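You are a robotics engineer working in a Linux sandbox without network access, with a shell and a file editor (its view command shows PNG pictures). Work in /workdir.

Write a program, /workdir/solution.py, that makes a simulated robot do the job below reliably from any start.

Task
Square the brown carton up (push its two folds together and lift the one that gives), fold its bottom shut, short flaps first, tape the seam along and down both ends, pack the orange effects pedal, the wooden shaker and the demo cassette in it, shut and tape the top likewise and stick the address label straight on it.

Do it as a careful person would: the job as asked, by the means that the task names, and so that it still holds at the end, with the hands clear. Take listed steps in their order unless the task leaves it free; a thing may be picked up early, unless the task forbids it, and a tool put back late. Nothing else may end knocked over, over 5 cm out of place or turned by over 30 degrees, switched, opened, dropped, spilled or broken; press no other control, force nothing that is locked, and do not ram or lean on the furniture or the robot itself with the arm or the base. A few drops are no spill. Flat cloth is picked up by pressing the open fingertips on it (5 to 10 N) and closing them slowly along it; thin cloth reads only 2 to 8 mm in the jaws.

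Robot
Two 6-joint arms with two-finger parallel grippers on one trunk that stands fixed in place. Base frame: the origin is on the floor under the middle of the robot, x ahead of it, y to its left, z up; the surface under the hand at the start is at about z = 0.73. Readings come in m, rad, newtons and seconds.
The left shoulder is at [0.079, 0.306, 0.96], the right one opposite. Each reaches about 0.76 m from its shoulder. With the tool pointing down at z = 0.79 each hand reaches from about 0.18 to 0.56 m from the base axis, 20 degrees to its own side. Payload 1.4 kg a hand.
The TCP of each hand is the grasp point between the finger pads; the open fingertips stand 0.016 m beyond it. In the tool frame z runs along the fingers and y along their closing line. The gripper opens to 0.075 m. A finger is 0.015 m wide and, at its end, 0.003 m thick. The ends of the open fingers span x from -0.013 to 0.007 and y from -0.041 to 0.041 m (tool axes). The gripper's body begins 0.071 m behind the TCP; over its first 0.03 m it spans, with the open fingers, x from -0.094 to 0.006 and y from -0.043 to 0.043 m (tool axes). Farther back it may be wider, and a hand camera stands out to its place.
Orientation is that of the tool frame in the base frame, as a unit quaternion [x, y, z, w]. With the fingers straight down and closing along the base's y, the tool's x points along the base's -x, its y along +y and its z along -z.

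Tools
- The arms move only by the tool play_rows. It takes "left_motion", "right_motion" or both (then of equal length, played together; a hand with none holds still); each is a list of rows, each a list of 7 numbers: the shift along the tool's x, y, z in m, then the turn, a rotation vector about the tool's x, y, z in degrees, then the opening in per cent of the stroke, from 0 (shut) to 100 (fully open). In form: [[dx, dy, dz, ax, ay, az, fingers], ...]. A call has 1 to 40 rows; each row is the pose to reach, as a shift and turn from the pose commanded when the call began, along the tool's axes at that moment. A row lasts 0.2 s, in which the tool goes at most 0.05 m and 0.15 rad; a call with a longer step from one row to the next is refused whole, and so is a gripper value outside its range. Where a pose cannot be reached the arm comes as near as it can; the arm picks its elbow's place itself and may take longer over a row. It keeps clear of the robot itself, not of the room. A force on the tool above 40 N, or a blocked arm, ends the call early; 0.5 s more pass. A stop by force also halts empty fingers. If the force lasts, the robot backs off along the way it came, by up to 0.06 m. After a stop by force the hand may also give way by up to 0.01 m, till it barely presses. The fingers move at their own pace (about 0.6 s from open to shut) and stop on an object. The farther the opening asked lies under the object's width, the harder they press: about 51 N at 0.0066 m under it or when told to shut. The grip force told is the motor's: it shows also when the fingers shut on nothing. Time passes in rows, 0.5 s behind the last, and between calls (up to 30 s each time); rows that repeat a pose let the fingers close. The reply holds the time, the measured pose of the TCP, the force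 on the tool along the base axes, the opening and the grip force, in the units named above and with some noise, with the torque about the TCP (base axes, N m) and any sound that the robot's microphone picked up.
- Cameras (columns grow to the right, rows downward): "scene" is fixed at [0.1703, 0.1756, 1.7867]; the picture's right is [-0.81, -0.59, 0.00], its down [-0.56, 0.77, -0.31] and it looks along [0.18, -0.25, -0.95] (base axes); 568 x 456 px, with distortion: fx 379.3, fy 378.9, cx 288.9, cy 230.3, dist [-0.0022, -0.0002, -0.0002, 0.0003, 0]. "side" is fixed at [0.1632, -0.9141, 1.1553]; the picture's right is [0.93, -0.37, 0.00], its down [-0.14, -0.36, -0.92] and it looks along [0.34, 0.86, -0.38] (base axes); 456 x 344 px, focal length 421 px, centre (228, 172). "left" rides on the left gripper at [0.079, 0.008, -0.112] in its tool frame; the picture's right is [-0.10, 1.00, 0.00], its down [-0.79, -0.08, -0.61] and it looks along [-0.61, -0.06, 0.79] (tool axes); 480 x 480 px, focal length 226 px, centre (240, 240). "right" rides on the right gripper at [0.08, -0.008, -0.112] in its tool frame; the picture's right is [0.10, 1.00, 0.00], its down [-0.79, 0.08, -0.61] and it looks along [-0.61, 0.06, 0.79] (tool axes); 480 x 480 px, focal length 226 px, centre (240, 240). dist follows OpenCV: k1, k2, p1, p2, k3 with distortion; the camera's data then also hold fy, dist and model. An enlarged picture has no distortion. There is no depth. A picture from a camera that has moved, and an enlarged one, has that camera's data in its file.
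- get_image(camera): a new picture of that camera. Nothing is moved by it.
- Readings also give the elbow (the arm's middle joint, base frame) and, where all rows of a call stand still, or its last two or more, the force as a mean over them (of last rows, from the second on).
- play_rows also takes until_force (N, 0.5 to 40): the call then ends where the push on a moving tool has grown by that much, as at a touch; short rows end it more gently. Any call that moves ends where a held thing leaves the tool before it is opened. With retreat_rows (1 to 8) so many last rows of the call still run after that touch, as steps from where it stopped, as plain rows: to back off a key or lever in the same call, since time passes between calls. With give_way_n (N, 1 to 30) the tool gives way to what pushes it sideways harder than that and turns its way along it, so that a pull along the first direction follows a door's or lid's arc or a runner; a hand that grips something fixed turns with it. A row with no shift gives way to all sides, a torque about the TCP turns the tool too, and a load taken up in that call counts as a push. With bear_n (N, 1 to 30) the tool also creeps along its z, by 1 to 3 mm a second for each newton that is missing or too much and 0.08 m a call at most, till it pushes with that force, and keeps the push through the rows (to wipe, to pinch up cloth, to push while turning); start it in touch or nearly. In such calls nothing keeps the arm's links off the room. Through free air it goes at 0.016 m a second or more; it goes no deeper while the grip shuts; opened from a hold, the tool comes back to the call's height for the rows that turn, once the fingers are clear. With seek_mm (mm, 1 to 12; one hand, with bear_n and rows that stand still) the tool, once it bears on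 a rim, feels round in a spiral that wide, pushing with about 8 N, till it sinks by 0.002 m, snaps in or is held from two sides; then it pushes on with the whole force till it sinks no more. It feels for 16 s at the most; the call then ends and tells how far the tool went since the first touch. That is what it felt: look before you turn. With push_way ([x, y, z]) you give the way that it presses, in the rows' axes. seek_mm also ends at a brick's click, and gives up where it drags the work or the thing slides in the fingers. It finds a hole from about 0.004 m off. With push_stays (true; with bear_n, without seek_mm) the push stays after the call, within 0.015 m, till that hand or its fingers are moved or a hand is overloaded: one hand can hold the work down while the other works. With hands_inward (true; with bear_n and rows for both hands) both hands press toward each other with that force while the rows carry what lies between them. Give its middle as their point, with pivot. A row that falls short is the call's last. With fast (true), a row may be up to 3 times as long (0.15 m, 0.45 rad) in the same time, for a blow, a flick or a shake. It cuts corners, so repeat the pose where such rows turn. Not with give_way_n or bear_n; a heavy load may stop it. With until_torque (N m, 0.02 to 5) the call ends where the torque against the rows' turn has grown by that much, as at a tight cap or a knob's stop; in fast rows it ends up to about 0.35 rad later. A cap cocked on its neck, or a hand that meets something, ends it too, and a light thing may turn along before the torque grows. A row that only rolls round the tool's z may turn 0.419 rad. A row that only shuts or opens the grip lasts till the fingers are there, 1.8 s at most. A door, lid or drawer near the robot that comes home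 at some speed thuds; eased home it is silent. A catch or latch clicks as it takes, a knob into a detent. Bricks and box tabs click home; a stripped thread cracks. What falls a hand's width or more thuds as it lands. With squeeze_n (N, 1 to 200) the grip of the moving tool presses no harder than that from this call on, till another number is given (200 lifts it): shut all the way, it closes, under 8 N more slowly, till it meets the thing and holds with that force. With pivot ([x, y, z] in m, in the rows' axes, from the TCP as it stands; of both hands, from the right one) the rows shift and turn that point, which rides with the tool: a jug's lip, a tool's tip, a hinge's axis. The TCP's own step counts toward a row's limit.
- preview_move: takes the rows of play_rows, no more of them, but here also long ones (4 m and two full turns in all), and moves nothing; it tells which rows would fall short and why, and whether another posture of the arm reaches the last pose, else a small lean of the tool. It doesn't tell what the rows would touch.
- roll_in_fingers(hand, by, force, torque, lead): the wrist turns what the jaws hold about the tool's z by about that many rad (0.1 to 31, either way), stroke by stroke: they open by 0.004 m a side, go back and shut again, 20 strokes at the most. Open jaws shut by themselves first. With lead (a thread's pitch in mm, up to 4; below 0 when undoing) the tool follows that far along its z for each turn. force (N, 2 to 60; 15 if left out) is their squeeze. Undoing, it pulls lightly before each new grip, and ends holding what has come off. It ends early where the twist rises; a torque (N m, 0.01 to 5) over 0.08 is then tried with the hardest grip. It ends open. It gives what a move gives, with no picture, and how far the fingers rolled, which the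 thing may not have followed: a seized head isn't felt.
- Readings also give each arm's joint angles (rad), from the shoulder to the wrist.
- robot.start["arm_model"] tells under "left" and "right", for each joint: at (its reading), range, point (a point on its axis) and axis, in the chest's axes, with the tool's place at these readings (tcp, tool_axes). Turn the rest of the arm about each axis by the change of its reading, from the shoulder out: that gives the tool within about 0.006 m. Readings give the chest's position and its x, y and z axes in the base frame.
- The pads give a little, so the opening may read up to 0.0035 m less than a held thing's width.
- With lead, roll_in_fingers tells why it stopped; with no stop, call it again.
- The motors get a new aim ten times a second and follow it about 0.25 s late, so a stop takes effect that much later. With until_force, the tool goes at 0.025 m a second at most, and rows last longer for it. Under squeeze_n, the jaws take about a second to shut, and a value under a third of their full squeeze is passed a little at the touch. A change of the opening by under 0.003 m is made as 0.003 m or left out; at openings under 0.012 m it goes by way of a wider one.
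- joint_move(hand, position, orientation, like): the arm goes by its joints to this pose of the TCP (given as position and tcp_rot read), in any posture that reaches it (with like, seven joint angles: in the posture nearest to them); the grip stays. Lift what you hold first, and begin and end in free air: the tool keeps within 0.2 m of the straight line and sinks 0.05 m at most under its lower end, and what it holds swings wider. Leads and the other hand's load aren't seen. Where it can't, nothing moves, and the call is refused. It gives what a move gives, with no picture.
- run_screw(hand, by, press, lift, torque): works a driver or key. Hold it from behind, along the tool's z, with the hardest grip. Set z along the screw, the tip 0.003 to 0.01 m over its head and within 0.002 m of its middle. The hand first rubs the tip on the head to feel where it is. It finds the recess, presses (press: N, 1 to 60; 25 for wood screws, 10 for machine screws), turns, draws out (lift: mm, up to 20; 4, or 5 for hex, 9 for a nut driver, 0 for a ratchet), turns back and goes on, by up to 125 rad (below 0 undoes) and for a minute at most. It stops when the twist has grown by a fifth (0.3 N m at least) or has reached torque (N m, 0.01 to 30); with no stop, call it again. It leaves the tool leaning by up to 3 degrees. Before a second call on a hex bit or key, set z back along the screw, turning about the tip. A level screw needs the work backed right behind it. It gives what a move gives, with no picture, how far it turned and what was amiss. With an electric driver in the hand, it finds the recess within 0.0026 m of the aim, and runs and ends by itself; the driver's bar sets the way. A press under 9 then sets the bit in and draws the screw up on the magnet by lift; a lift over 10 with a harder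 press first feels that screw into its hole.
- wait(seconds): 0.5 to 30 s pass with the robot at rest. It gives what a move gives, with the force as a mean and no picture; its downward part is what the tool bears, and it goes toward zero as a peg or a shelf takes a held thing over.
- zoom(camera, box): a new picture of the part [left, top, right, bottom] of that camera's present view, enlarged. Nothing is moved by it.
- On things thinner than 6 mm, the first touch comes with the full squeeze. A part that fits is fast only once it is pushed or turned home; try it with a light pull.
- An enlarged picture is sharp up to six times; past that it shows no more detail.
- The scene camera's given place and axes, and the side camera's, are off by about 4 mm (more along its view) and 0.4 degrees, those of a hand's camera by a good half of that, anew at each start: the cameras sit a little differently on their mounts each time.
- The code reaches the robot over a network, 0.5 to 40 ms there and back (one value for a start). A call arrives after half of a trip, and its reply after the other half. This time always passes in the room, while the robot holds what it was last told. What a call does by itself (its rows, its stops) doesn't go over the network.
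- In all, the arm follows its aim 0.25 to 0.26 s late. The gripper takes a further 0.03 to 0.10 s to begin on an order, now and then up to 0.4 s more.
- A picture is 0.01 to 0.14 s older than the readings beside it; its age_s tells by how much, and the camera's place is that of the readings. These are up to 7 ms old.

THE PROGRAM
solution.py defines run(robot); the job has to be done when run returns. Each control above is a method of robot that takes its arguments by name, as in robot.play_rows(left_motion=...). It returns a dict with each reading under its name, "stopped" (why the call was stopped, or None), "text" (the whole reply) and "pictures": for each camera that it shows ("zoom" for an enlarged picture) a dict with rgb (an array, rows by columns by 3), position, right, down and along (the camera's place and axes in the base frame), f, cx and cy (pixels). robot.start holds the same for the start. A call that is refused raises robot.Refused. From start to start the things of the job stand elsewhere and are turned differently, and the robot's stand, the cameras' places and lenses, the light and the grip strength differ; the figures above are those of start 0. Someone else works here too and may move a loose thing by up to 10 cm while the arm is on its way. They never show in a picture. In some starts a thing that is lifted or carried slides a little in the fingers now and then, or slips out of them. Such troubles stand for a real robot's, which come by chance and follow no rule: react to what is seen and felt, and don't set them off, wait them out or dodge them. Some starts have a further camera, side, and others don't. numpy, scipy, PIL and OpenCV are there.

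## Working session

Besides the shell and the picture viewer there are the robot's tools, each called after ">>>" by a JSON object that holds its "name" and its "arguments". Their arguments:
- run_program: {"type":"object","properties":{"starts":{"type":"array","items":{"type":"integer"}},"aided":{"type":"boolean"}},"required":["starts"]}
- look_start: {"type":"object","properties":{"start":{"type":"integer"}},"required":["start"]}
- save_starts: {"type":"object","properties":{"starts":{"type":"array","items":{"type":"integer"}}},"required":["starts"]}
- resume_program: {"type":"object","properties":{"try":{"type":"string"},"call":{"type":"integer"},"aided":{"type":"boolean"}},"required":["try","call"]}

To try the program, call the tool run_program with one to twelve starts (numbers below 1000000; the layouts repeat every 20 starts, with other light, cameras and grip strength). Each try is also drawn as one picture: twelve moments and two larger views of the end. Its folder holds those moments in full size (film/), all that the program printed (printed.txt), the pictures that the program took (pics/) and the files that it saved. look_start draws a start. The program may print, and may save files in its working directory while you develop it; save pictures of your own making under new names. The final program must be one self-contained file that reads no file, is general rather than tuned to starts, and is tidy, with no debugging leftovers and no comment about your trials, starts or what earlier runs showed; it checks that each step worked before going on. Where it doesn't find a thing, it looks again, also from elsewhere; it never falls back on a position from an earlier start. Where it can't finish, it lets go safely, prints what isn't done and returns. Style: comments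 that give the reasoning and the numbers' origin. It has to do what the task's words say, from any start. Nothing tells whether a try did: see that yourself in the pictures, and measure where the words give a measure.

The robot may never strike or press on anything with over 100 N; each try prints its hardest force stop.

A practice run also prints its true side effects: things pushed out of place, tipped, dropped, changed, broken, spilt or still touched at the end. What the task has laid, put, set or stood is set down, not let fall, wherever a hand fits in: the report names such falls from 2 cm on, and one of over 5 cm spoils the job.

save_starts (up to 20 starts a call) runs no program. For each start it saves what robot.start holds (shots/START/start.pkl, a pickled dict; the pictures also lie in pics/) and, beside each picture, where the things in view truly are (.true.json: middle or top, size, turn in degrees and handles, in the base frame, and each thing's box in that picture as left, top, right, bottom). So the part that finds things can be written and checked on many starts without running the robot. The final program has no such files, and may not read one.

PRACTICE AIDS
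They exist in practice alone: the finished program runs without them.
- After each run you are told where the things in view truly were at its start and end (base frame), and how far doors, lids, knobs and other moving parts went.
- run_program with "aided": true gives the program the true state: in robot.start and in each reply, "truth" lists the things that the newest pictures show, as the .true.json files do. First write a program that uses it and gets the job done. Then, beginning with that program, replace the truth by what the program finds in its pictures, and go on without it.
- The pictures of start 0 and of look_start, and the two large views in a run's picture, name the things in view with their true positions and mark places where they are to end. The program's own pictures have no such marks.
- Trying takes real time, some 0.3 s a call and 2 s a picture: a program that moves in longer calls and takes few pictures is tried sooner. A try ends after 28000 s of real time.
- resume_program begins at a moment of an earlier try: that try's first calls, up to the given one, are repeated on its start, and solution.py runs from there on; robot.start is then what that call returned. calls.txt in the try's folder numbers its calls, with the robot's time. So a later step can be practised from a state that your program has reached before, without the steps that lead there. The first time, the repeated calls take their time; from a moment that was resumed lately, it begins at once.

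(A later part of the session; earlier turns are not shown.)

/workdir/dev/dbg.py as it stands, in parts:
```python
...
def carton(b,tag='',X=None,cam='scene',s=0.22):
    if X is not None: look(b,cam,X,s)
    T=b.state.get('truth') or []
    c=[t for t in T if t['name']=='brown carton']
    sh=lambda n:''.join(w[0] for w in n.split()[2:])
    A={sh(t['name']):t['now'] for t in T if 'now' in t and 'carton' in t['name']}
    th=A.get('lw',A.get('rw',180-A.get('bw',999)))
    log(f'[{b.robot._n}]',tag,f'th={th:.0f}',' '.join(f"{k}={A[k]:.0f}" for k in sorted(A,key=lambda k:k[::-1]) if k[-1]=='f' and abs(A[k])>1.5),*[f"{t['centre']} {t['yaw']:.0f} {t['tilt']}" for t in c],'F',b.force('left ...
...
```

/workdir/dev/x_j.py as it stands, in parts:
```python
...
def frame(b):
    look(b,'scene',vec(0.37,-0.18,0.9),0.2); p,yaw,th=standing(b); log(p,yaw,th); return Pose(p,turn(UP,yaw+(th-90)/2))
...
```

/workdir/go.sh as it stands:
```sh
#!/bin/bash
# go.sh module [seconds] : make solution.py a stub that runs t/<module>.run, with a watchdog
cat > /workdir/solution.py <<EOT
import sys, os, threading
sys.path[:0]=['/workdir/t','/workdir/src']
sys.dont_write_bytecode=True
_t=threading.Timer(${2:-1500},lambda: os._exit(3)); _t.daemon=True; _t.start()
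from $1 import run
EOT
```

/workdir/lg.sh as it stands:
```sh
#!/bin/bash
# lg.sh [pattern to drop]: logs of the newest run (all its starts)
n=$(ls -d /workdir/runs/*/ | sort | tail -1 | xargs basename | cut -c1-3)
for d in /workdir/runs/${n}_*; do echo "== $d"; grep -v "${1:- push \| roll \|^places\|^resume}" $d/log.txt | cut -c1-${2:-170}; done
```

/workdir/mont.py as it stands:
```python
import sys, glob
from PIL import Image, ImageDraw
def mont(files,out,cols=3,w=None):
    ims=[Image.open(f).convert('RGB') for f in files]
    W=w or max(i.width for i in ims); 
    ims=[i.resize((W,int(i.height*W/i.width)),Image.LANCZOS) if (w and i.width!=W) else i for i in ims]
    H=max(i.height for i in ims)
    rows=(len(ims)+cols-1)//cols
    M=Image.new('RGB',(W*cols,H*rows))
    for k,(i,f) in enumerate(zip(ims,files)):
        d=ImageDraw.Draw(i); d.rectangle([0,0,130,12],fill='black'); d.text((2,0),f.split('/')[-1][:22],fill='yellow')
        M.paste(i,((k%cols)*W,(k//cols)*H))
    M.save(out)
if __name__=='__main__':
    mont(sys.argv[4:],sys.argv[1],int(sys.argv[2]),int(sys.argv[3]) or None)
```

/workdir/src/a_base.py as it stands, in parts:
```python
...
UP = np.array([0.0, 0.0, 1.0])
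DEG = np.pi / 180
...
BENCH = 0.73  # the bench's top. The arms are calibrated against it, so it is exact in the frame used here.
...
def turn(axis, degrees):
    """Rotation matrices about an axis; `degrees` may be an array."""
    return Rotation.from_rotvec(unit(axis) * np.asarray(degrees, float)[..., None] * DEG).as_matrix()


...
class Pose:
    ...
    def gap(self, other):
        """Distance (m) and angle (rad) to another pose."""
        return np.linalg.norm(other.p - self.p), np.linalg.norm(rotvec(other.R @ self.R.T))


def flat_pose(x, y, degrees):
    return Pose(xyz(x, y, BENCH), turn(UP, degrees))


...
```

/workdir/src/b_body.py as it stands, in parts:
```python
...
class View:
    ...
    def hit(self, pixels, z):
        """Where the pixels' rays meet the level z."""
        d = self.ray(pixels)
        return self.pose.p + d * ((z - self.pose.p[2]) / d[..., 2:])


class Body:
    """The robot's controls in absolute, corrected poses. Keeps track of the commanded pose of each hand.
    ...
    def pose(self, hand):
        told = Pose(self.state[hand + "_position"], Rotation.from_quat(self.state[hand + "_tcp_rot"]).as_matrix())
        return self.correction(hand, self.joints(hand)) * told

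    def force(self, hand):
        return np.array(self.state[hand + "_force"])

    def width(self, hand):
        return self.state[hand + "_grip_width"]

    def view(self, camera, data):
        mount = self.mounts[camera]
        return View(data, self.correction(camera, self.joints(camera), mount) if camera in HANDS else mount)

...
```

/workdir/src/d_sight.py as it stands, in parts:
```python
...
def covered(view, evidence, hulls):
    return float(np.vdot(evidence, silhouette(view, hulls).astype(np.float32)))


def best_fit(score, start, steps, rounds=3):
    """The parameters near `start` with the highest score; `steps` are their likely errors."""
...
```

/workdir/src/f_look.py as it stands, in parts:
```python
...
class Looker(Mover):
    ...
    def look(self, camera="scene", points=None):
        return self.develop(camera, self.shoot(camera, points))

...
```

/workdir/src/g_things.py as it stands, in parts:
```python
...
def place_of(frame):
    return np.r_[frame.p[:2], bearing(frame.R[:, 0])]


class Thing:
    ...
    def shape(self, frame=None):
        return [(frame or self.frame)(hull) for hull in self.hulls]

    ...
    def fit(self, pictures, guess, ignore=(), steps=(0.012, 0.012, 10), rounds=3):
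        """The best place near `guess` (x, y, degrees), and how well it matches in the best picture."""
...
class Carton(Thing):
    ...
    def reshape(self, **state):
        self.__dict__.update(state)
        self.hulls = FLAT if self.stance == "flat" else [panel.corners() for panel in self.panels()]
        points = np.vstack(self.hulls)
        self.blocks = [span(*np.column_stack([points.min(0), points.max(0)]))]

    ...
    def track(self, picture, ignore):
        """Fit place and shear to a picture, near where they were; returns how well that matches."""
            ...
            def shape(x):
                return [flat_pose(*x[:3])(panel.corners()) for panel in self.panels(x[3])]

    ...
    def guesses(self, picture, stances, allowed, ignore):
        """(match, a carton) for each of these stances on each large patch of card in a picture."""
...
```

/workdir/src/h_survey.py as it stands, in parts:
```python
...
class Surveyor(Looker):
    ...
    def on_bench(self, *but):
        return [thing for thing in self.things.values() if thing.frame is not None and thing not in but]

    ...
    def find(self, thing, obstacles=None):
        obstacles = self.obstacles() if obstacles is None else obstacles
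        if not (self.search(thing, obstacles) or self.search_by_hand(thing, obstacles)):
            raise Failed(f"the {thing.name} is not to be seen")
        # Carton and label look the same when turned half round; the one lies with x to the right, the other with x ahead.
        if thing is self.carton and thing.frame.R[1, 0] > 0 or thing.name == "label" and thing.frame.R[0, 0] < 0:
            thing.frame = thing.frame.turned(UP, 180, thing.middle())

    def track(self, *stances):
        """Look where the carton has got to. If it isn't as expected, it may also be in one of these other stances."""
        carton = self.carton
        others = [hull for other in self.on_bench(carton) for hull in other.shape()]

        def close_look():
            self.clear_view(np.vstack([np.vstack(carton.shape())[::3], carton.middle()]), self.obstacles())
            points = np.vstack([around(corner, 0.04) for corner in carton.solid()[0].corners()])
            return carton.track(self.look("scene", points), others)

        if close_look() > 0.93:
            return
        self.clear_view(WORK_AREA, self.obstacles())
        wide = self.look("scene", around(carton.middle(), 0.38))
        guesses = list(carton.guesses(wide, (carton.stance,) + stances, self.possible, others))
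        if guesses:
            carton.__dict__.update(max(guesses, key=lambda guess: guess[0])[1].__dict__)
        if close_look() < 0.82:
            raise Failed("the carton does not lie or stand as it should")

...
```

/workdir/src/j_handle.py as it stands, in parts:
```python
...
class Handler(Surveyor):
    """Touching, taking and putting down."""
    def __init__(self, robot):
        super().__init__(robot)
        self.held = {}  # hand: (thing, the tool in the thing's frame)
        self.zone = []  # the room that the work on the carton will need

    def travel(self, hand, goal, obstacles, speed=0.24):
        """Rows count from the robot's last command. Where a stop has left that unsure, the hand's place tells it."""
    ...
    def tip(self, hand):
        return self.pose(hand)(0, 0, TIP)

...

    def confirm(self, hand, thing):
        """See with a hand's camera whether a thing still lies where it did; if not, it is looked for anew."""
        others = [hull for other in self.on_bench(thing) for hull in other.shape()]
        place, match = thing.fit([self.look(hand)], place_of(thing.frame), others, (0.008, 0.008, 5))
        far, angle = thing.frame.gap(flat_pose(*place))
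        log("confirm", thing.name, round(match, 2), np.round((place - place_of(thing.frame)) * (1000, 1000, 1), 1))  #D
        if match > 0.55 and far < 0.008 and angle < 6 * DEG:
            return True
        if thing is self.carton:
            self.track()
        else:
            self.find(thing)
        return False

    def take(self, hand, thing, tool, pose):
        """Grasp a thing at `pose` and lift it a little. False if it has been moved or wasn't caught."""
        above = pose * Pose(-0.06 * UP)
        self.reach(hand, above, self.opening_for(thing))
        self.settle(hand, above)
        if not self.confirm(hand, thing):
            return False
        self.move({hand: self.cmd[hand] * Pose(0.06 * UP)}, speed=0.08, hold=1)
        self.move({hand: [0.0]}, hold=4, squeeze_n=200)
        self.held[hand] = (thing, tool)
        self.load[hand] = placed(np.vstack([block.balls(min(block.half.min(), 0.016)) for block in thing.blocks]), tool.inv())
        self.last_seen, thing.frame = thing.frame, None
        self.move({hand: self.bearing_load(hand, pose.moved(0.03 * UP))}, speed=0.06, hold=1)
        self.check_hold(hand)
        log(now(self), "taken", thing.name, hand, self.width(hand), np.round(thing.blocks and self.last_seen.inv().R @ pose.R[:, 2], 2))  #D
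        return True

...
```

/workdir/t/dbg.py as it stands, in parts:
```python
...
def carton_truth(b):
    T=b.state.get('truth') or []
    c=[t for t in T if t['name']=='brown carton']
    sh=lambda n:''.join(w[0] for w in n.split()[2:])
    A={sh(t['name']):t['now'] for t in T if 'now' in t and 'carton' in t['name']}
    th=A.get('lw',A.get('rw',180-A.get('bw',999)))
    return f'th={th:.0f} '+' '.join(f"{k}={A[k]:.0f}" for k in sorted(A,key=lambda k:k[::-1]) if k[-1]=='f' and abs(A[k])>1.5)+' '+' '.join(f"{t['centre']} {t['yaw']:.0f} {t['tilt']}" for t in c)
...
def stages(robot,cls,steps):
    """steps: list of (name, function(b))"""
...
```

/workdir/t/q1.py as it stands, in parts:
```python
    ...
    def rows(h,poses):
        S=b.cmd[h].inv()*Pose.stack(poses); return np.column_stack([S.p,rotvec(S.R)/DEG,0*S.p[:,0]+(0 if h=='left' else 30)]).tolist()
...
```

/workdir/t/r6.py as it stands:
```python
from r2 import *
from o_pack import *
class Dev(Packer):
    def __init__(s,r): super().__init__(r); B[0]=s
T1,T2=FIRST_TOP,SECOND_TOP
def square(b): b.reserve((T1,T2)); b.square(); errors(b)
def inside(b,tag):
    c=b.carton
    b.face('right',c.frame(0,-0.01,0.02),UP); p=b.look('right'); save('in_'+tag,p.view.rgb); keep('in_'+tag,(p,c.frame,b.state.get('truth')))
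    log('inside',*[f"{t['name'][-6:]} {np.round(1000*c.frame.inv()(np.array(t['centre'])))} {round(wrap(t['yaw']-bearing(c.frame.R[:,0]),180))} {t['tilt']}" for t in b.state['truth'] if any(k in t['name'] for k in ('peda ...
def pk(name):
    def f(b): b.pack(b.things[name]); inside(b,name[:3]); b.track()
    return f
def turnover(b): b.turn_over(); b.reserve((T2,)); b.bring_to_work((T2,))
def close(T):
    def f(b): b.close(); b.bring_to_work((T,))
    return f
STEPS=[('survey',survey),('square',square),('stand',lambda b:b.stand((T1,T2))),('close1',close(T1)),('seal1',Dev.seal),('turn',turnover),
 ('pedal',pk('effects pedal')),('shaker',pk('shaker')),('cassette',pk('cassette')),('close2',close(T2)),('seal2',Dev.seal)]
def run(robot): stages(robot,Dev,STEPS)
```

```bash
cd /workdir; cat runs/088_start5/peeks.txt | tr '\n' ';' | cut -c1-1500; echo; grep -n " push " runs/088_start5/log.txt | sed -n 17,60p | cut -c1-150; cat pk.sh; ls runs/088_start10/pics | tail -8
```

```text
086 40;093 104;100 over;202 short held [-0. -2. -1.] [ 0.1336  0.3148 -0.9397];288 held [-0.0154 -0.0002  0.198 ] [-1.8  0.4  3.2];293 leg;304 failed;

28:[99 t=144] push 5 137 [-0.    -0.022  0.109] [ 1.2 -1.5  8. ]
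30:[101 t=147] push 1 120 [ 0.032 -0.023  0.129] [0.4 0.  0. ]
31:[102 t=149] push 0 105 [ 0.068 -0.022  0.146] [-0.5 -0.3 -0.5]
32:[103 t=151] push 0 88 [ 0.113 -0.02   0.153] [-0.   0.3 -0.8]
43:[121 t=198]  push 0 5 -0 -2 w 70/70 [0. 1. 5.] th=74  [0.395, -0.206, 0.856] -53 90
44:[122 t=199]  push 12 10 -1 -4 w 70/70 [ 1. -1.  9.] th=74 rbf=12 [0.395, -0.206, 0.856] -53 90
45:[123 t=200]  push 25 7 5 1 w 70/70 [ 3. -0.  6.] th=74 bbf=-2 rbf=14 [0.393, -0.198, 0.856] -54 90
46:[124 t=201]  push 25 9 3 1 w 70/70 [ 2. -1. 10.] th=74 bbf=-2 rbf=15 [0.393, -0.198, 0.856] -54 90
47:[125 t=202]  push 40 5 9 12 w 70/70 [ 2. -2.  8.] th=72 bbf=-3 rbf=18 [0.39, -0.19, 0.856] -54 90
48:[126 t=203]  push 40 7 8 11 w 70/70 [ 1. -1. 10.] th=72 bbf=-3 rbf=18 [0.39, -0.19, 0.856] -54 90
49:[127 t=204]  push 40 9 6 10 w 70/70 [ 2. -2. 11.] th=72 bbf=-4 rbf=20 [0.39, -0.19, 0.856] -54 90
50:[128 t=205]  push 55 4 11 23 w 70/70 [ 0. -1.  9.] th=72 bbf=-6 rbf=26 btf=2 [0.391, -0.188, 0.856] -54 90
51:[129 t=206]  push 55 6 10 22 w 70/70 [ 1. -2. 11.] th=72 bbf=-6 rbf=27 btf=2 [0.391, -0.188, 0.856] -54 90
52:[130 t=207]  push 55 8 4 18 w 70/70 [ 0. -0. 13.] th=72 bbf=-8 rbf=32 btf=2 [0.391, -0.188, 0.856] -54 90
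56:[136 t=218]  push 0 5 -2 -10 w 70/70 [0. 1. 3.] th=77 rbf=15 [0.39, -0.171, 0.856] -57 90
57:[137 t=219]  push 12 10 -6 -17 w 70/70 [ 2. -1.  6.] th=77 bbf=-4 rbf=30 [0.389, -0.172, 0.856] -57 90
58:[138 t=220]  push 25 7 1 -11 w 70/70 [ 1. -1.  5.] th=78 bbf=-4 rbf=30 [0.385, -0.164, 0.856] -58 90
59:[139 t=221]  push 40 5 4 1 w 70/70 [ 2. -2.  5.] th=78 bbf=-4 rbf=30 [0.383, -0.151, 0.856] -57 90
60:[140 t=222]  push 55 4 8 11 w 70/70 [ 2. -1.  7.] th=78 bbf=-7 rbf=38 [0.383, -0.15, 0.856] -57 90
61:[141 t=223]  push 55 6 6 8 w 70/70 [ 1. -0.  9.] th=78 bbf=-8 rbf=40 [0.383, -0.15, 0.856] -57 90
62:[142 t=224]  push 55 8 -0 1 w 70/70 [-1.  1.  9.] th=79 bbf=-9 rbf=47 btf=2 [0.383, -0.15, 0.856] -57 90
63:[143 t=225]  push 72 6 -1 -1 w 70/70 [-0. -0.  7.] th=86 bbf=-3 rbf=60 btf=2 [0.393, -0.145, 0.856] -63 90
64:[144 t=227]  push 87 6 5 9 w 70/70 [-0. -1.  9.] th=86 bbf=-3 rbf=60 btf=2 [0.393, -0.145, 0.856] -63 90
65:[145 t=228]  push 87 8 5 9 w 70/70 [ 1. -1. 10.] th=86 bbf=-3 rbf=60 btf=2 [0.393, -0.145, 0.856] -63 90
66:[146 t=229]  push 87 10 5 8 w 70/70 [ 0.  0. 12.] th=86 bbf=-3 rbf=60 btf=2 [0.393, -0.145, 0.856] -63 90
67:[147 t=230]  push 100 6 5 19 w 70/70 [ 0. -2. 12.] th=86 bbf=-3 rbf=61 btf=4 ftf=-3 [0.396, -0.144, 0.856] -63 90
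68:[148 t=232]  push 117 7 3 27 w 53/53 [ 0. -3. 16.] th=86 bbf=-3 rbf=66 btf=7 ftf=-6 [0.401, -0.143, 0.856] -64 90
72:[155 t=243]  push 40 5 -5 -8 w 70/70 [-1.  1.  4.] th=85 bbf=-2 rbf=47 [0.396, -0.137, 0.856] -64 90
73:[156 t=244]  push 55 4 -1 -3 w 70/70 [0. 1. 4.] th=85 bbf=-3 rbf=56 [0.397, -0.137, 0.856] -64 90
74:[157 t=246]  push 72 6 -2 -5 w 70/70 [1. 0. 4.] th=87 rbf=77 [0.398, -0.137, 0.856] -65 90
75:[158 t=247]  push 87 6 1 -8 w 70/70 [-1.  0.  4.] th=88 rbf=96 [0.398, -0.137, 0.856] -65 90
76:[159 t=249]  push 100 6 3 -4 w 70/70 [-1.  0.  4.] th=88 rbf=103 [0.398, -0.137, 0.856] -65 90
77:[160 t=250]  push 117 7 3 -6 w 54/53 [ 0. -0.  3.] th=88 rbf=120 [0.399, -0.142, 0.856] -65 90
78:[161 t=251]  push 133 6 2 -3 w 34/36 [-0. -1.  6.] th=87 rbf=136 [0.397, -0.138, 0.856] -65 90
83:[171 t=267]  push 0 5 -0 -3 w 69/70 [-1. -0.  4.] th=87 rbf=76 [0.402, -0.143, 0.856] -64 90
84:[172 t=269]  push 12 10 -4 -6 w 69/70 [-1. -0.  9.] th=87 lbf=14 rbf=76 [0.402, -0.143, 0.856] -64 90
85:[173 t=270]  push 25 7 2 -0 w 69/70 [-2. -1.  6.] th=87 lbf=18 rbf=76 [0.403, -0.147, 0.856] -64 90
86:[174 t=271]  push 40 5 5 4 w 69/70 [-3. -0.  4.] th=87 lbf=30 rbf=76 [0.404, -0.147, 0.856] -64 90
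87:[175 t=272]  push 40 7 -3 -3 w 69/70 [-0. -2.  5.] th=87 lbf=39 rbf=76 [0.404, -0.147, 0.856] -64 90
88:[176 t=272]  push 55 4 -1 1 w 69/70 [-0.  0.  5.] th=87 lbf=51 rbf=76 [0.404, -0.147, 0.856] -64 90
89:[177 t=274]  push 72 6 -4 -4 w 69/70 [-0.  2.  5.] th=87 lbf=75 rbf=76 [0.404, -0.147, 0.856] -64 90
90:[178 t=275]  push 87 6 -2 -6 w 70/70 [ 0. -0.  4.] th=87 lbf=92 rbf=76 [0.403, -0.147, 0.856] -64 90
91:[179 t=277]  push 100 6 -1 -4 w 70/70 [1. 0. 3.] th=87 lbf=103 rbf=76 [0.403, -0.147, 0.856] -64 90
92:[180 t=278]  push 117 7 1 -4 w 54/53 [-1.  2.  4.] th=87 lbf=121 rbf=76 [0.4, -0.141, 0.856] -64 90
#!/bin/bash
# pk.sh run cols width tag... : montage of the peek pictures whose log line matches
d=/workdir/runs/$1; cols=$2; w=$3; shift 3
python3 - "$d" "$cols" "$w" "$@" <<'P'
import sys,re,os,glob,subprocess
d,cols,w=sys.argv[1:4]; out=[]
for l in open(d+'/peeks.txt'):
    n,tag=l.strip().split(' ',1)
    if any(re.search(t,tag) for t in sys.argv[4:]): out.append(f'{d}/pk{n}.png')
subprocess.run(['python3','/workdir/mont.py','/workdir/v/a.png',cols,w]+out)
P
169_zoom.json
169_zoom.png
172_zoom.json
172_zoom.png
173_zoom.json
173_zoom.png
174_zoom.json
174_zoom.png
```

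```bash
cd /workdir; grep -v " push " runs/088_start10/log.txt | cut -c1-170 | head -30; python3 mont.py v/a.png 3 450 runs/088_start10/pics/169_zoom.png runs/088_start10/pics/172_zoom.png runs/088_start10/pics/173_zoom.png; cat src/g_things.py | sed -n 1,247p
```

```text
errors eff [-1. -2.] 0.6 sha [ 0. -2.] -0.4 cas [-2. -1.] -0.2 lab [-1. -2.] -0.5
MARK survey call 66 t=85 real 76
places [  0.46  -0.2  -50.  ] [1.42 1.27]
[67 t=85] track 0.98 [  0.395  -0.132 -77.959] 88 [0. 0. 0. 0.] | true th=2  [0.398, -0.132, 0.732] -78 0 
arrange 9 0.44 1.15 [0.44, 0.61, 1.0, 1.0, 1.0]
spread -0.022 [1.  0.3 1. ] [ 1.   0.6 -1. ] 0.06 0.0
confirm carton 0.99 [-2.8  5.6 -0.7]
landed left -0.0032 [-0.111 -0.023 -0.   ]
landed right 0.0004 [ 0.266 -0.021  0.004]
[88 t=129] peek 40 th=2  [0.399, -0.129, 0.757] -77 14
[92 t=135] track 0.98 [  0.395  -0.132 -77.629] 88 [0. 0. 0. 0.] | true th=2  [0.397, -0.132, 0.732] -78 0 
arrange 9 0.47 1.17 [0.47, 0.63, 1.0, 1.0, 1.0]
spread -0.022 [1.  0.3 1. ] [ 1.   0.6 -1. ] 0.06 0.0
confirm carton 0.99 [-1.4  6.6 -0.5]
landed left -0.003 [-0.11  -0.023 -0.   ]
landed right 0.0002 [ 0.264 -0.023  0.004]
[111 t=158] peek 40 th=44  [0.396, -0.133, 0.732] -78 0
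[118 t=170] peek 104 th=108 lbf=2 [0.406, -0.197, 0.732] -79 0
[125 t=181] peek over th=135  [0.41, -0.189, 0.732] -79 0
[130 t=190] track 0.99 [  0.409  -0.193 -78.818] 87 [0. 0. 0. 0.] | true th=86  [0.41, -0.192, 0.732] -79 0 err [-1. -1. -0.] 0.2
errors eff [-1. -2.] 0.6 sha [ 0. -2.] -0.4 cas [-2. -1.] -0.2 lab [-1. -2.] -0.5 tap [-3.  1.] -1.2
MARK square call 131 t=191 real 100
places [  0.46  -0.2  -50.  ] [1.42 1.27]
arrange 95 0.93 1.54 [1.0, 0.93, 1.0, 1.0, 1.0, 1.0]
stand [  0.44  -0.2  -58.  ] 1 -20 0.0 14
[141 t=228] track 0.93 [  0.446  -0.194 -58.943] 83 [0. 0. 0. 0.] | true th=81 ftf=2 [0.376, -0.223, 0.856] -59 90 err [ 0. -2.  1.] 0.1
[144 t=232] track 0.67 [  0.484  -0.223 -45.   ] 85 [0. 0. 0. 0.] | true th=81  [0.376, -0.223, 0.856] -59 90 err [ 50. -49.   1.] 14.0
),('stand',lambda b:b.stand((T1,T2))),('close1',close(T1)),('seal1',Dev.seal),('turn',turnover),
                                                                 ~~~~~~~^^^^^^^^^
  File "/workdir/src/n_turn.py", line 79, in stand
from f_look import *


def disc(x, y, radius, z0, z1):
    rim = vec(x, y, 0) + radius * heading(np.arange(0, 360, 15))
    return np.vstack([rim + z0 * UP, rim + z1 * UP])


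def upright(length, width, height):
    return span((-length / 2, length / 2), (-width / 2, width / 2), (0, height))


def place_of(frame):
    return np.r_[frame.p[:2], bearing(frame.R[:, 0])]


class Thing:
    """A rigid thing, known by its colours and its shape. Its frame has z up and lies on the bench.

    The first colour is its own mark; the others are further ones, or what its edges blur into.
    `hulls` are the convex parts that have these colours, `blocks` all that it fills.
    """

    def __init__(self, name, colours, hulls, blocks):
        self.name, self.colours, self.hulls, self.blocks = name, colours, hulls, blocks
        self.frame = None

    def shape(self, frame=None):
        return [(frame or self.frame)(hull) for hull in self.hulls]

    def solid(self, frame=None):
        return [block.within(frame or self.frame, self.name) for block in self.blocks]

    def middle(self):
        return np.vstack(self.shape()).mean(0)

    def evidence(self, picture, ignore):
        """Evidence of the thing's colours, with its print and knobs filled in and the `ignore` hulls left out."""
        evidence = picture.evidence(*self.colours)
        if ignore:
            evidence = evidence * (silhouette(picture.view, ignore) == 0)
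        inside = ndimage.binary_fill_holes(evidence > 0) & (picture.evidence("bench") <= 0)
        return np.where(inside, np.abs(evidence), evidence)

    def fit(self, pictures, guess, ignore=(), steps=(0.012, 0.012, 10), rounds=3):
        """The best place near `guess` (x, y, degrees), and how well it matches in the best picture."""
        maps = [self.evidence(picture, ignore) for picture in pictures]

        def score(place):
            shape = self.shape(flat_pose(*place))
            return sum(covered(picture.view, evidence, shape) for picture, evidence in zip(pictures, maps))

        place = best_fit(score, guess, steps, rounds)
        shape = self.shape(flat_pose(*place))
        return place, max(agreement(picture.view, evidence, shape) for picture, evidence in zip(pictures, maps))

    def candidates(self, picture, allowed, ignore=()):
        """(place, match) wherever the picture may show the thing, the best first; allowed(point) limits the search."""
        view, evidence, found = picture.view, self.evidence(picture, ignore), []
        middle, mark = np.vstack(self.hulls).mean(0), picture.evidence(self.colours[0]) > 0
        for pixels in blobs(ndimage.binary_opening(evidence > 0), 12)[:25]:
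            point = view.hit(pixels.mean(0), BENCH + middle[2])
            if not allowed(point) or mark[pixels[:, 1], pixels[:, 0]].mean() < 0.08:
                continue
            places = [np.r_[(point - turn(UP, angle) @ middle)[:2], angle] for angle in range(0, 360, 20)]
            shapes = [self.shape(flat_pose(*place)) for place in places]
            if 0.2 < len(pixels) / (silhouette(view, shapes[0]).sum() + 1) < 4:
                best = places[int(np.argmax([covered(view, evidence, shape) for shape in shapes]))]
                found.append(self.fit([picture], best, ignore, rounds=2))
        return sorted(found, key=lambda pair: -pair[1])

    def hints(self, picture, allowed, ignore=()):
        """Points where a coarse picture has specks of the thing's own colour, the largest first."""
        mark = (picture.evidence(self.colours[0]) > 0) & (self.evidence(picture, ignore) != 0)
        points = [picture.view.hit(pixels.mean(0), BENCH + 0.03) for pixels in blobs(ndimage.binary_dilation(mark, iterations=2), 30)]
        return [point for point in points if allowed(point)]


class Flap:
    """A flap of the standing carton: the middle of its hinge, its wall's outward normal, the hinge's direction."""

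    def __init__(self, hinge, out):
        self.hinge, self.out, self.along = hinge, out, np.cross(UP, out)

    def direction(self, angle):
        """From the hinge to the free edge, with the flap folded inward by this angle."""
        return np.multiply.outer(cos(angle), UP) - np.multiply.outer(sin(angle), self.out)

    def normal(self, angle):
        return self.direction(angle - 90)

    def point(self, angle, radius, off=0.0):
        return self.hinge + radius * self.direction(angle) + off * self.normal(angle)


class Carton(Thing):
    """The carton: flat, lying on a long wall with its open end toward the robot, or standing with that end up.

    Its frame has x along the long walls, to the right. It lies under the lower wall's middle, or the standing
    carton's. The sides are 0 and 1 (short; left and right) and 2 and 3 (long; lower or near, and upper or far).
    """

    def __init__(self):
        super().__init__("carton", ("card",), FLAT, [])
        # The angle between the walls, those of the flaps at the end being worked on, and the other end's state.
        self.reshape(stance="flat", shear=88.0, flaps=np.zeros(4), sealed=False)

    def depth(self):
        """From the middle of the walls to the end that isn't being worked on."""
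        return RIM + (CARD / 2 if self.sealed else FLAP)

    def panels(self, shear=None, flaps=None):
        """In the carton's frame: the four walls, the four flaps, and those of the other end."""
        shear, flaps = self.shear if shear is None else shear, self.flaps if flaps is None else flaps
        across, tube = heading(shear), Pose(self.depth() * UP)
        if self.stance != "standing":
            tube = Pose((SHORT * across[0], 0, SHORT * across[1] + CARD / 2), turn(vec(1, 0, 0), 90))
        sides = [(s * vec(LONG, 0, 0), s * across, SHORT, LOW_RIM, 0.071) for s in (-1, 1)]
        sides += [(s * SHORT * across, -s * vec(1, 0, 0), LONG, RIM, 0.103) for s in (-1, 1)]
        walls, ends = [], ([], [])
        for (middle, along, half, rim, flap_half), angle in zip(sides, flaps):
            out = np.cross(along, UP)
            walls.append(Block("wall", tube * Pose(middle, np.column_stack([out, along, UP])), (CARD, 2 * half, 2 * rim)))
            for end, way, bend in zip(ends, (UP, -UP), (angle, 90.0 * self.sealed)):
                line = way * cos(bend) - out * sin(bend)
                frame = Pose(middle + rim * way + FLAP / 2 * line, np.column_stack([np.cross(along, line), along, line]))
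                end.append(Block("flap", tube * frame, (CARD, 2 * flap_half, FLAP)))
        return walls + ends[0] + ends[1]

    def reshape(self, **state):
        self.__dict__.update(state)
        self.hulls = FLAT if self.stance == "flat" else [panel.corners() for panel in self.panels()]
        points = np.vstack(self.hulls)
        self.blocks = [span(*np.column_stack([points.min(0), points.max(0)]))]

    def parts(self, which=range(8), **state):
        """Some of the panels, in the base frame."""
        panels = self.panels(**state)
        return [panels[k].within(self.frame) for k in which]

    def top(self):
        """The standing carton's height with its flaps shut."""
        return self.depth() + RIM + CARD / 2

    def body(self):
        return upright(2 * LONG + CARD, 2 * SHORT + CARD, self.top()).within(self.frame, "carton")

    def flap(self, side, frame=None):
        wall = self.panels()[side].within(frame or self.frame)
        return Flap(wall.frame(0, 0, wall.half[2]), wall.frame.R[:, 0])

    def track(self, picture, ignore):
        """Fit place and shear to a picture, near where they were; returns how well that matches."""
        if self.stance == "flat":
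            place, match = self.fit([picture], place_of(self.frame), ignore)
        else:
            evidence = self.evidence(picture, ignore)

            def shape(x):
                return [flat_pose(*x[:3])(panel.corners()) for panel in self.panels(x[3])]

            x = best_fit(lambda x: covered(picture.view, evidence, shape(x)), np.r_[place_of(self.frame), self.shear],
                         (0.02, 0.02, 8, 8 * (not self.sealed)), 4)
            place, match = x[:3], agreement(picture.view, evidence, shape(x))
            if match > 0.8:
                self.reshape(shear=x[3])
        if match > 0.8:
            self.frame = flat_pose(*place)
        return match

    def guesses(self, picture, stances, allowed, ignore):
        """(match, a carton) for each of these stances on each large patch of card in a picture."""
        view, evidence = picture.view, self.evidence(picture, ignore)
        patches = [pixels for pixels in blobs(ndimage.binary_opening(evidence > 0, iterations=2), 2000)
                   if allowed(view.hit(pixels.mean(0), BENCH + 0.08))]
        for pixels, stance in itertools.product(patches[:2], stances):
            other = copy.copy(self)
            other.reshape(stance=stance, shear=85.0)
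            middle = np.vstack(other.hulls).mean(0)
            point = view.hit(pixels.mean(0), BENCH + middle[2])
            frames = [flat_pose(*(point - turn(UP, angle) @ middle)[:2], angle) for angle in range(-165, 0, 15)]
            other.frame = max(frames, key=lambda frame: covered(view, evidence, other.shape(frame)))
            yield other.track(picture, ignore), other


def the_things():
    """The things of the job, with their sizes as measured on pictures. The long side of each is its x."""
    pedal = Thing("effects pedal", ("orange", "tape", "yellow"), [upright(0.092, 0.039, 0.031).corners()], [upright(0.092, 0.04, 0.039)])
    bar = np.array([(x, 0.0185 * cos(a), 0.018 + 0.0185 * sin(a)) for x in (-0.05, 0.05) for a in range(0, 360, 15)])
    bar[:, 1:] = np.clip((bar[:, 1:] - (0, 0.018)) * 1.13, -0.018, 0.018) + (0, 0.018)  # a square with round corners
    shaker = Thing("shaker", ("wood", "card"), [bar], [upright(0.1, 0.036, 0.036)])
    box = upright(0.109, 0.017, 0.07)
    cassette = Thing("cassette", ("blue", "yellow"), [box.corners()], [box])
    # The tape gun lies on its side, its handle toward -x and its roller at the far end.
    handle = span((-0.153, -0.023), (-0.029, -0.005), (0.013, 0.045))
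    gun = Thing("tape gun", ("red", "tape", "orange"), [disc(0.036, 0.009, 0.054, 0.005, 0.053), handle.corners()],
                [handle, span((-0.018, 0.09), (-0.045, 0.063), (0, 0.058)), span((0.09, 0.155), (-0.065, -0.005), (0, 0.058))])
    # The label lies on its feeder, 75 mm high, and stands out 23 mm over the front (toward -x).
    sheet = span((-0.057, 0.057), (-0.038, 0.038), (0.0745, 0.0755))
    label = Thing("label", ("white",), [sheet.corners()], [span((-0.034, 0.086), (-0.06, 0.06), (0, 0.075)), sheet])
    return {thing.name: thing for thing in (Carton(), pedal, cassette, gun, label, shaker)}


class Ground:
    """The bench seen from above on a 5 mm grid: its extent, and what else stands on it."""

    STEP = 0.005

    def __init__(self, picture, known):
        xs, ys = np.meshgrid(np.arange(0, 1, self.STEP), np.arange(-0.9, 0.7, self.STEP), indexing="ij")
        self.points = np.stack([xs, ys, 0 * xs + BENCH], -1)
        pixels = picture.view.pixel(self.points).astype(np.float32)

        def from_above(mask):
            return cv2.remap(mask.astype(np.uint8), pixels[..., 0], pixels[..., 1], cv2.INTER_NEAREST) > 0

        green = ndimage.binary_opening(from_above(picture.evidence("bench") > 0), iterations=2)
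        patches = blobs(green, 400)
        self.rim = cv2.convexHull(np.vstack([self.at(patch) for patch in patches]))[:, 0].astype(float)
        mine = cv2.dilate(silhouette(picture.view, known), np.ones((7, 7), np.uint8)) if known else 0
        unknown = ~green & from_above(~picture.hidden & (mine == 0)) & (self.depth(self.points) > 0.01)
        white = ndimage.binary_closing(from_above(picture.evidence("white") > 0) & unknown, iterations=3)
        self.blocks = [self.sign(self.at(patch)) for patch in blobs(ndimage.binary_opening(white, iterations=2), 500)]
        for patch in blobs(ndimage.binary_opening(unknown & ~ndimage.binary_fill_holes(white), iterations=1), 20):
            (x, y), size, angle = cv2.minAreaRect(self.at(patch))
            if len(patch) < 6000 and not any(block.distance(vec(x, y, BENCH)) < 0.1 for block in self.blocks if block.name == "sign"):
                # The parts of other jobs are low: none of those within reach is over 6 cm.
                self.blocks.append(upright(size[0] + self.STEP, size[1] + self.STEP, 0.06).within(flat_pose(x, y, angle), "part"))

    def at(self, patch):
        return self.points[patch[:, 1], patch[:, 0], :2].astype(np.float32)

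    @staticmethod
    def sign(points):
        """An instruction sheet that stands on its longest edge facing the robot: 0.3 m high, leaning back 30 degrees."""
        rim = cv2.approxPolyDP(cv2.convexHull(points), 0.012, True)[:, 0].astype(float)
        sides = np.roll(rim, -1, 0) - rim
        k = int(np.argmax(-sides[:, 1]))
        frame = flat_pose(*(rim[k] + sides[k] / 2), bearing(sides[k]) + 90)
        width = np.linalg.norm(sides[k]) / 2 + 0.01
        return span((0, 0.15), (-width, width), (-0.05, 0.31)).within(frame * Pose(R=turn(vec(0, 1, 0), 30)), "sign")

    def depth(self, points):
        """How far points lie inside the bench's rim."""
        sides = unit(np.roll(self.rim, -1, 0) - self.rim)
        inward = np.stack([-sides[:, 1], sides[:, 0]], -1)
        return (points[..., :2] @ inward.T - dot(self.rim, inward)).min(-1)
```

View /workdir/v/a.png

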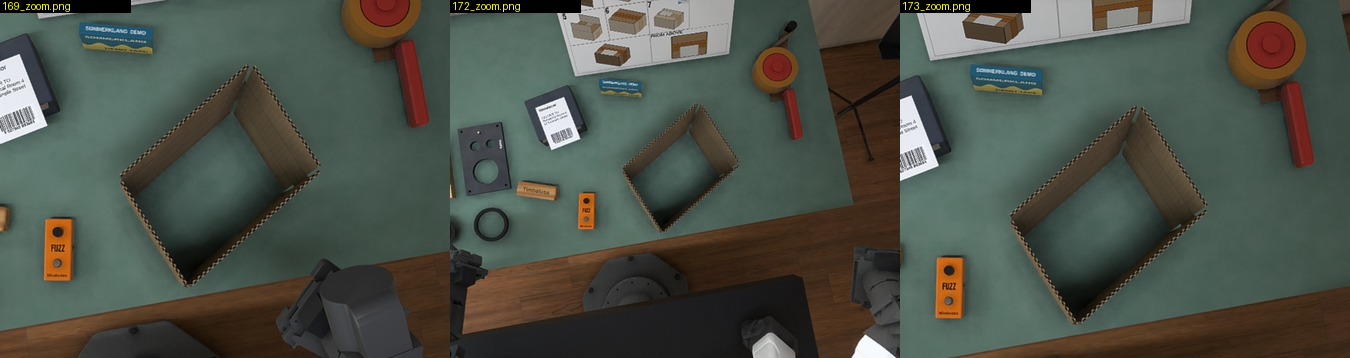

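```bash
cd /workdir; cat src/d_sight.py | sed -n 55,107p; grep -n "def strength" -A14 src/a_base.py; grep -n "def pushing" -A16 src/a_base.py; cat t/r2.py
```

```text
        murky = (self.far["grey"] < 0.17) & (self.light < -0.3)
        self.trust = np.clip((view.rgb[..., 1] - 12.0) / 18, 0, 1) * ~self.hidden * ~murky

    def evidence(self, *names):
        """From 1 where a pixel has one of these colours to -1 where it has another; 0 where it can't be told."""
        if names == ("white",):
            # Paper is 0.45 to 0.8 lighter than the bench in log terms; other grey things here are darker than it.
            return np.minimum(self.evidence("grey"), np.clip((self.light - 0.1) * 5, -1, 1)) * ~self.hidden
        own = np.min([self.far[name] for name in names], 0)
        other = np.min([far for name, far in self.far.items() if name not in names], 0)
        evidence = np.clip(2 * (other - own) / (other + own), -1, 1) * self.trust
        if names[0] not in COLD:
            # Shade and sheen turn one warm colour into another, so those speak only weakly against each other.
            evidence[(evidence < 0) & (other < np.min([self.far[name] for name in COLD], 0))] *= 0.15
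        return evidence.astype(np.float32)


def covered(view, evidence, hulls):
    return float(np.vdot(evidence, silhouette(view, hulls).astype(np.float32)))


def best_fit(score, start, steps, rounds=3):
    """The parameters near `start` with the highest score; `steps` are their likely errors."""
    x, steps = np.array(start, float), np.array(steps, float)
    for size in 0.35 ** np.arange(rounds):
        simplex = np.vstack([0 * x, np.eye(len(x))]) - 1 / (len(x) + 1)
        simplex[0] = 0
        found = optimize.minimize(lambda d: -score(x + d * steps * size), 0 * x, method="Nelder-Mead",
                                  options=dict(initial_simplex=simplex, xatol=0.06, fatol=1e9, maxfev=60 * len(x)))
        x = x + found.x * steps * size
    return x


def agreement(view, evidence, hulls):
    """How well a shape matches, from 0 to 1: it has the colour inside its outline and lacks it just outside.

    A shape with less than half of its outline in sight matches the less for it.
    """
    inside = silhouette(view, hulls)
    width = int(np.clip(np.sqrt(inside.sum()) / 15, 1, 8))
    near, far = (cv2.dilate(inside, np.ones((2 * k + 1,) * 2, np.uint8)) for k in (1, 1 + width))
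    inner, outer = evidence[inside > 0], evidence[far > near]
    whole = cv2.convexHull(view.pixel(np.concatenate(hulls)).astype(np.float32))
    share = np.count_nonzero(outer) / (cv2.arcLength(whole, True) * width + 1)
    within, without = (np.maximum(part, 0).sum() / (np.abs(part).sum() + 1) for part in (inner, outer))
    return float(within - without) * min(1.0, share / 0.5)


def blobs(mask, least):
    """The pixels (column, row) of each patch of at least so many, the largest first."""
    count, labels, stats, _ = cv2.connectedComponentsWithStats(mask.astype(np.uint8))
    order = sorted(range(1, count), key=lambda i: -stats[i, cv2.CC_STAT_AREA])
    return [np.argwhere(labels == i)[:, ::-1] for i in order if stats[i, cv2.CC_STAT_AREA] >= least]
213:    def strength(self, pose):
214-        """How hard the fingers can press down at a pose: the robot takes an arm that lags by 0.1 m for blocked."""
215-        return 0.92 / np.linalg.norm(self.pushing(pose, (-10 * UP, pose.p)).p - pose.p, axis=-1)
206:    def pushing(self, pose, *loads):
207-        """The command that leaves the soft joints at `pose` while they exert each (force, point) of `loads`."""
208-        q = self.solve(pose)[0]
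209-        reached, points, axes = self.chain(q)
210-        torque = sum(dot(np.cross(axes, at[..., None, :] - points), force[..., None, :]) for force, at in loads)
211-        return self.chain(q + torque / self.STIFFNESS)[0] * reached.inv() * pose
212-
213-    def strength(self, pose):
214-        """How hard the fingers can press down at a pose: the robot takes an arm that lags by 0.1 m for blocked."""
215-        return 0.92 / np.linalg.norm(self.pushing(pose, (-10 * UP, pose.p)).p - pose.p, axis=-1)
from dbg import *
from k_open import *
import g_things
_tr=Carton.track
def tr(self,picture,ignore):
    if self is not B[0].carton: return _tr(self,picture,ignore)
    m=_tr(self,picture,ignore); b=B[0]
    log(now(b),'track',round(m,2),np.round(place_of(self.frame),3),round(self.shear),np.round(self.flaps),'| true',carton_truth(b),terr(b))
    k=f'trk{b.robot._n+OFF[0]:03d}'; keep(k,(picture.view,b.tints['scene'],picture.hidden,ignore,copy.copy(self),b.state.get('truth'))); save(k,drawn(picture.view,self.shape()))
    return m
def terr(b):
    t=[t for t in b.state.get('truth') or [] if t['name']=='brown carton']
    if not t or b.carton.stance=='flat': return ''
    d=min((b.carton.parts([k])[0].frame.p-t[0]['centre'] for k in (2,3)),key=np.linalg.norm)
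    return f"err {np.round(d*1000)} {wrap(bearing(b.carton.frame.R[:,0])-t[0]['yaw'],180):.1f}"
Carton.track=tr
B=[None]
class Dev(Opener):
    def __init__(s,r): super().__init__(r); B[0]=s
def survey(b): b.survey(); errors(b)
def stand(b):
    x=min(0.44,b.carton.frame.p[0]+0.03); b.stand_up(flat_pose(x,-0.2,-80))
def run(robot): stages(robot,Dev,[('survey',survey),('square',Opener.square),('stand',stand)])
```

```bash
cd /workdir; python3 - <<'E'
import re
p='src/g_things.py'; s=open(p).read()
old=s[s.index("        for pixels, stance in itertools.product(patches[:2], stances):"):s.index("def the_things")]
new='''        for pixels, stance in itertools.product(patches[:2], stances):
            other = copy.copy(self)
            other.reshape(stance=stance, shear=85.0)
            corners = np.vstack(other.hulls)
            # An open tube shows only thin walls, which fit nothing but their very place; its outline leads there.
            outline = cv2.fillConvexPoly(np.full_like(evidence, -1), cv2.convexHull(pixels.astype(np.int32)), 1)

            def score(place):
                return covered(view, outline, [flat_pose(*place)(corners)])

            point = view.hit(cv2.convexHull(pixels.astype(np.int32))[:, 0].mean(0), BENCH + corners[:, 2].mean())
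            places = [np.r_[(point - turn(UP, angle) @ corners.mean(0))[:2], angle] for angle in range(-165, 0, 15)]
            other.frame = flat_pose(*best_fit(score, max(places, key=score), (0.03, 0.03, 10), 2))
            yield other.track(picture, ignore), other


'''
s=s.replace(old,new); open(p,'w').write(s)
p='src/h_survey.py'; s=open(p).read()
s=s.replace('''        guesses = list(carton.guesses(wide, (carton.stance,) + stances, self.possible, others))
        if guesses:
            carton.__dict__.update(max(guesses, key=lambda guess: guess[0])[1].__dict__)
''','''        guesses = [(carton.track(wide, others), carton), *carton.guesses(wide, (carton.stance,) + stances, self.possible, others)]
        carton.__dict__.update(max(guesses, key=lambda guess: guess[0])[1].__dict__)
''')
open(p,'w').write(s)
p='src/j_handle.py'; s=open(p).read()
old=s[s.index("    def confirm(self, hand, thing):"):s.index("    def take(self")]
new='''    def confirm(self, hand, thing):
        """See with a hand's camera whether a thing still lies where it did; if not, it is looked for anew.

        That camera may be off by a centimetre, or see too little: once the scene camera has overruled it, it isn't asked.
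        """
        if self.checked is thing:
            self.checked = None
            return True
        before, others = thing.frame, [hull for other in self.on_bench(thing) for hull in other.shape()]
        place, match = thing.fit([self.look(hand)], place_of(before), others, (0.008, 0.008, 5))
        far, angle = before.gap(flat_pose(*place))
        log("confirm", thing.name, round(match, 2), np.round((place - place_of(before)) * (1000, 1000, 1), 1))  #D
        if match > 0.5 and far < 0.012 and angle < 6 * DEG:
            return True
        if thing is self.carton:
            self.track()
        else:
            self.find(thing)
        self.checked = thing if before.gap(thing.frame)[0] < 0.004 else None
        return False

'''
s=s.replace(old,new)
s=s.replace('''        self.zone = []  # the room that the work on the carton will need
''','''        self.zone = []  # the room that the work on the carton will need
        self.checked = None  # a thing that has just been seen to lie where it did
''')
open(p,'w').write(s)
E
cat > t/f4.py <<'E'
from r6 import *
import b_body
_play=Body.play
def play(self,rows,options):
    if not CH[0]: return _play(self,rows,options)
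    for i in range(0,len(rows),5):
        s=_play(self,rows[i:i+5],options); h='right'; e=(self.pose(h).p-self.cmd[h].p)@self.carton.frame.R
        log(now(self),np.round(self.tip(h)*1000),'lag',np.round(e*1000),np.round(self.force(h)@self.carton.frame.R),round(self.width(h)*1000),carton_truth(self))
        if s: return s
Body.play=play; CH=[0]
_settle=Handler.settle
def settle(self,*a):
    CH[0]=1; _settle(self,*a)
Handler.settle=settle
def run(robot): stages(robot,Dev,STEPS[:3])
E
./go.sh f4 600; cat runs/088_start5/marks.txt runs/088_start10/marks.txt
```

```text
survey 66 84.50_1.7542_0.6322
square 106 154.60_1.6653_1.0652
stand 117 191.20_1.6645_1.0221
close1 246 387.90_1.6168_1.1192
survey 66 84.80_1.7141_0.8277
square 131 191.40_1.6679_0.9899
```

>>> {"name": "resume_program", "arguments": {"try": "088_start5", "call": 106, "aided": true}}

```text
start 5: the program ran to its end; ended at 196 s after 19 calls; force stops 0; side effects: none; picture: runs/089_start5/film.png
truly, at the start (base frame, m): brown carton middle [0.475, -0.085, 0.732], turned -90.0 degrees; orange effects pedal middle [0.336, 0.144, 0.749], turned 178.0 degrees; brown carton inside top [0.43, -0.085, 0.808], turned -90.0 degrees; wooden shaker middle [0.465, 0.149, 0.748], turned -112.0 degrees; demo cassette middle [0.665, -0.16, 0.765], turned -88.0 degrees; address label middle [0.6, 0.155, 0.805], turned -90.0 degrees; woofer middle [0.415, 0.465, 0.759], turned -90.0 degrees; brass thumb nut middle [0.395, 0.563, 0.737], turned -90.0 degrees; brown carton front bottom flap middle [0.386, -0.085, 0.732], turned to 0.0 degrees (shut 90.0, open 0.0); brown carton left bottom flap middle [0.39, -0.055, 0.738], turned to 0.0 degrees (shut 90.0, open 0.0); brown carton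 back bottom flap middle [0.386, -0.235, 0.741], turned to 0.0 degrees (shut 90.0, open 0.0); woofer ring middle [0.415, 0.345, 0.735], turned -90.0 degrees; brown carton right bottom flap middle [0.39, -0.265, 0.734], turned to -0.0 degrees (shut 90.0, open 0.0); brown carton left wall middle [0.475, -0.055, 0.738], turned to 2.0 degrees (shut 90.0, open 0.0); brown carton back wall middle [0.475, -0.235, 0.741], turned to 178.0 degrees (shut 90.0, open 0.0); brown carton right wall middle [0.475, -0.265, 0.734], turned to 2.0 degrees (shut 90.0, open 0.0)
truly, at the end (base frame, m): brown carton middle [0.392, -0.208, 0.856], turned -54.0 degrees; orange effects pedal middle [0.336, 0.144, 0.749], turned 178.0 degrees; brown carton inside top [0.454, -0.163, 0.901], turned -54.0 degrees; wooden shaker middle [0.465, 0.149, 0.748], turned -112.0 degrees; demo cassette middle [0.665, -0.16, 0.765], turned -88.0 degrees; address label middle [0.6, 0.155, 0.805], turned -90.0 degrees; brown carton front bottom flap middle [0.392, -0.208, 0.945], turned to 0.2 degrees (shut 90.0, open 0.0); woofer ring middle [0.415, 0.345, 0.735], turned -90.0 degrees; brown carton left bottom flap middle [0.402, -0.094, 0.941], turned to 0.0 degrees (shut 90.0, open 0.0); brown carton right bottom flap middle [0.526, -0.268, 0.941], turned to -0.0 degrees (shut 90.0, open 0.0); woofer middle [0.415, 0.465, 0.759], turned -90.0 degrees; brown carton left wall middle [0.402, -0.094, 0.856], turned to 74.3 degrees (shut 90.0, open 0.0); brown carton back bottom flap middle [0.536, -0.154, 0.945], turned to 0.2 degrees (shut 90.0, open 0.0); brown carton front top flap middle [0.393, -0.208, 0.768], turned to 1.4 degrees (shut 90.0, open 0.0); brown carton right wall middle [0.526, -0.268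, 0.856], turned to 74.3 degrees (shut 90.0, open 0.0); grey baffle middle [0.59, 0.338, 0.741], turned 0.0 degrees
truly, parts that move: brown carton front bottom flap turns from 90 (shut) to 0 (open) degrees: 0 at the start, 0 to 0.3 on the way, 0.2 at the end; brown carton left bottom flap turns from 90 (shut) to 0 (open) degrees: 0 at the start, 0 to 0 on the way, 0 at the end; brown carton back bottom flap turns from 90 (shut) to 0 (open) degrees: 0 at the start, -9 to 0.2 on the way, 0.2 at the end; brown carton right bottom flap turns from 90 (shut) to 0 (open) degrees: -0 at the start, -0 to -0 on the way, -0 at the end; brown carton left wall turns from 90 (shut) to 0 (open) degrees: 2 at the start, 2 to 135 on the way, 74.3 at the end; brown carton back wall turns from 90 (shut) to 0 (open) degrees: 178 at the start, 45 to 178 on the way, 105.7 at the end; brown carton right wall turns from 90 (shut) to 0 (open) degrees: 2 at the start, 2 to 135 on the way, 74.3 at the end; brown carton left top flap turns from 90 (shut) to 0 (open) degrees: 0 at the start, 0 to 0 on the way, 0 at the end
```

```bash
cd /workdir; ./lg.sh | cut -c1-160
```

```text
== /workdir/runs/089_start5
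arrange 239 0.89 1.51 [1.0, 1.0, 1.0, 1.0, 0.94, 0.89]
stand [  0.46  -0.2  -54.  ] 1 -20 0.0 14
[109 t=174] [ 338. -131.  879.] lag [-1. -1.  2.] [-1.  0.  0.] 40 th=87  [0.44, -0.114, 0.732] -89 0
[110 t=174] [ 338. -132.  877.] lag [-1. -1.  1.] [ 0.  1. -0.] 40 th=87  [0.44, -0.114, 0.732] -89 0
[111 t=177] [ 341. -134.  882.] lag [2. 2. 6.] [-0. -1.  1.] 22 th=85 bbf=-5 [0.444, -0.113, 0.732] -89 0
[112 t=178] [ 341. -134.  882.] lag [2. 2. 6.] [-0. -0.  2.] 22 th=85 bbf=-5 [0.444, -0.113, 0.732] -89 0
[113 t=180] [ 360. -163.  931.] lag [-2.  2.  2.] [-1.  1. -0.] 12 th=82 bbf=-8 [0.42, -0.129, 0.756] -84 14
[114 t=181] [ 393. -192.  978.] lag [-2.  3.  7.] [1. 0. 1.] 3 th=76 bbf=-9 [0.388, -0.149, 0.793] -78 32
[115 t=183] [ 425. -217.  995.] lag [ 1. -4. -7.] [-1. -1. -0.] 3 th=74 bbf=-3 [0.382, -0.181, 0.817] -70 44
[116 t=184] [ 469. -210. 1002.] lag [ 0. -2. -1.] [-0. -1. -2.] 2 th=75 bbf=-2 [0.372, -0.211, 0.843] -60 63
[117 t=186] [ 483. -199.  991.] lag [-1.  3.  0.] [-0.  1. -1.] 2 th=74 bbf=-2 [0.364, -0.229, 0.852] -54 74
[118 t=187] [ 494. -191.  985.] lag [ 1. -1.  2.] [ 1.  1. -1.] 30 th=74  [0.375, -0.221, 0.855] -54 80
[119 t=189] [ 533. -163.  962.] lag [ 2. -1.  1.] [ 2. -0. -2.] 30 th=74  [0.392, -0.208, 0.856] -54 90
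[120 t=190] [ 518. -157.  992.] lag [ 1.  0. -6.] [-1.  1.  0.] 30 th=74  [0.392, -0.208, 0.856] -54 90
[121 t=192] [ 413. -251. 1043.] lag [1. 1. 0.] [0. 2. 1.] 30 th=74  [0.392, -0.208, 0.856] -54 90
[122 t=193] [ 289. -300. 1034.] lag [2. 1. 1.] [ 0.  0. -0.] 30 th=74  [0.392, -0.208, 0.856] -54 90
[123 t=194] [ 281. -300. 1031.] lag [1. 1. 1.] [ 0. -0. -0.] 30 th=74  [0.392, -0.208, 0.856] -54 90
[124 t=194] track 0.98 [  0.464  -0.18  -54.266] 74 [0. 0. 0. 0.] | true th=74  [0.392, -0.208, 0.856] -54 90 err [-1.  2.  0.] -0.3
MARK stand call 125 t=196 real 36
```

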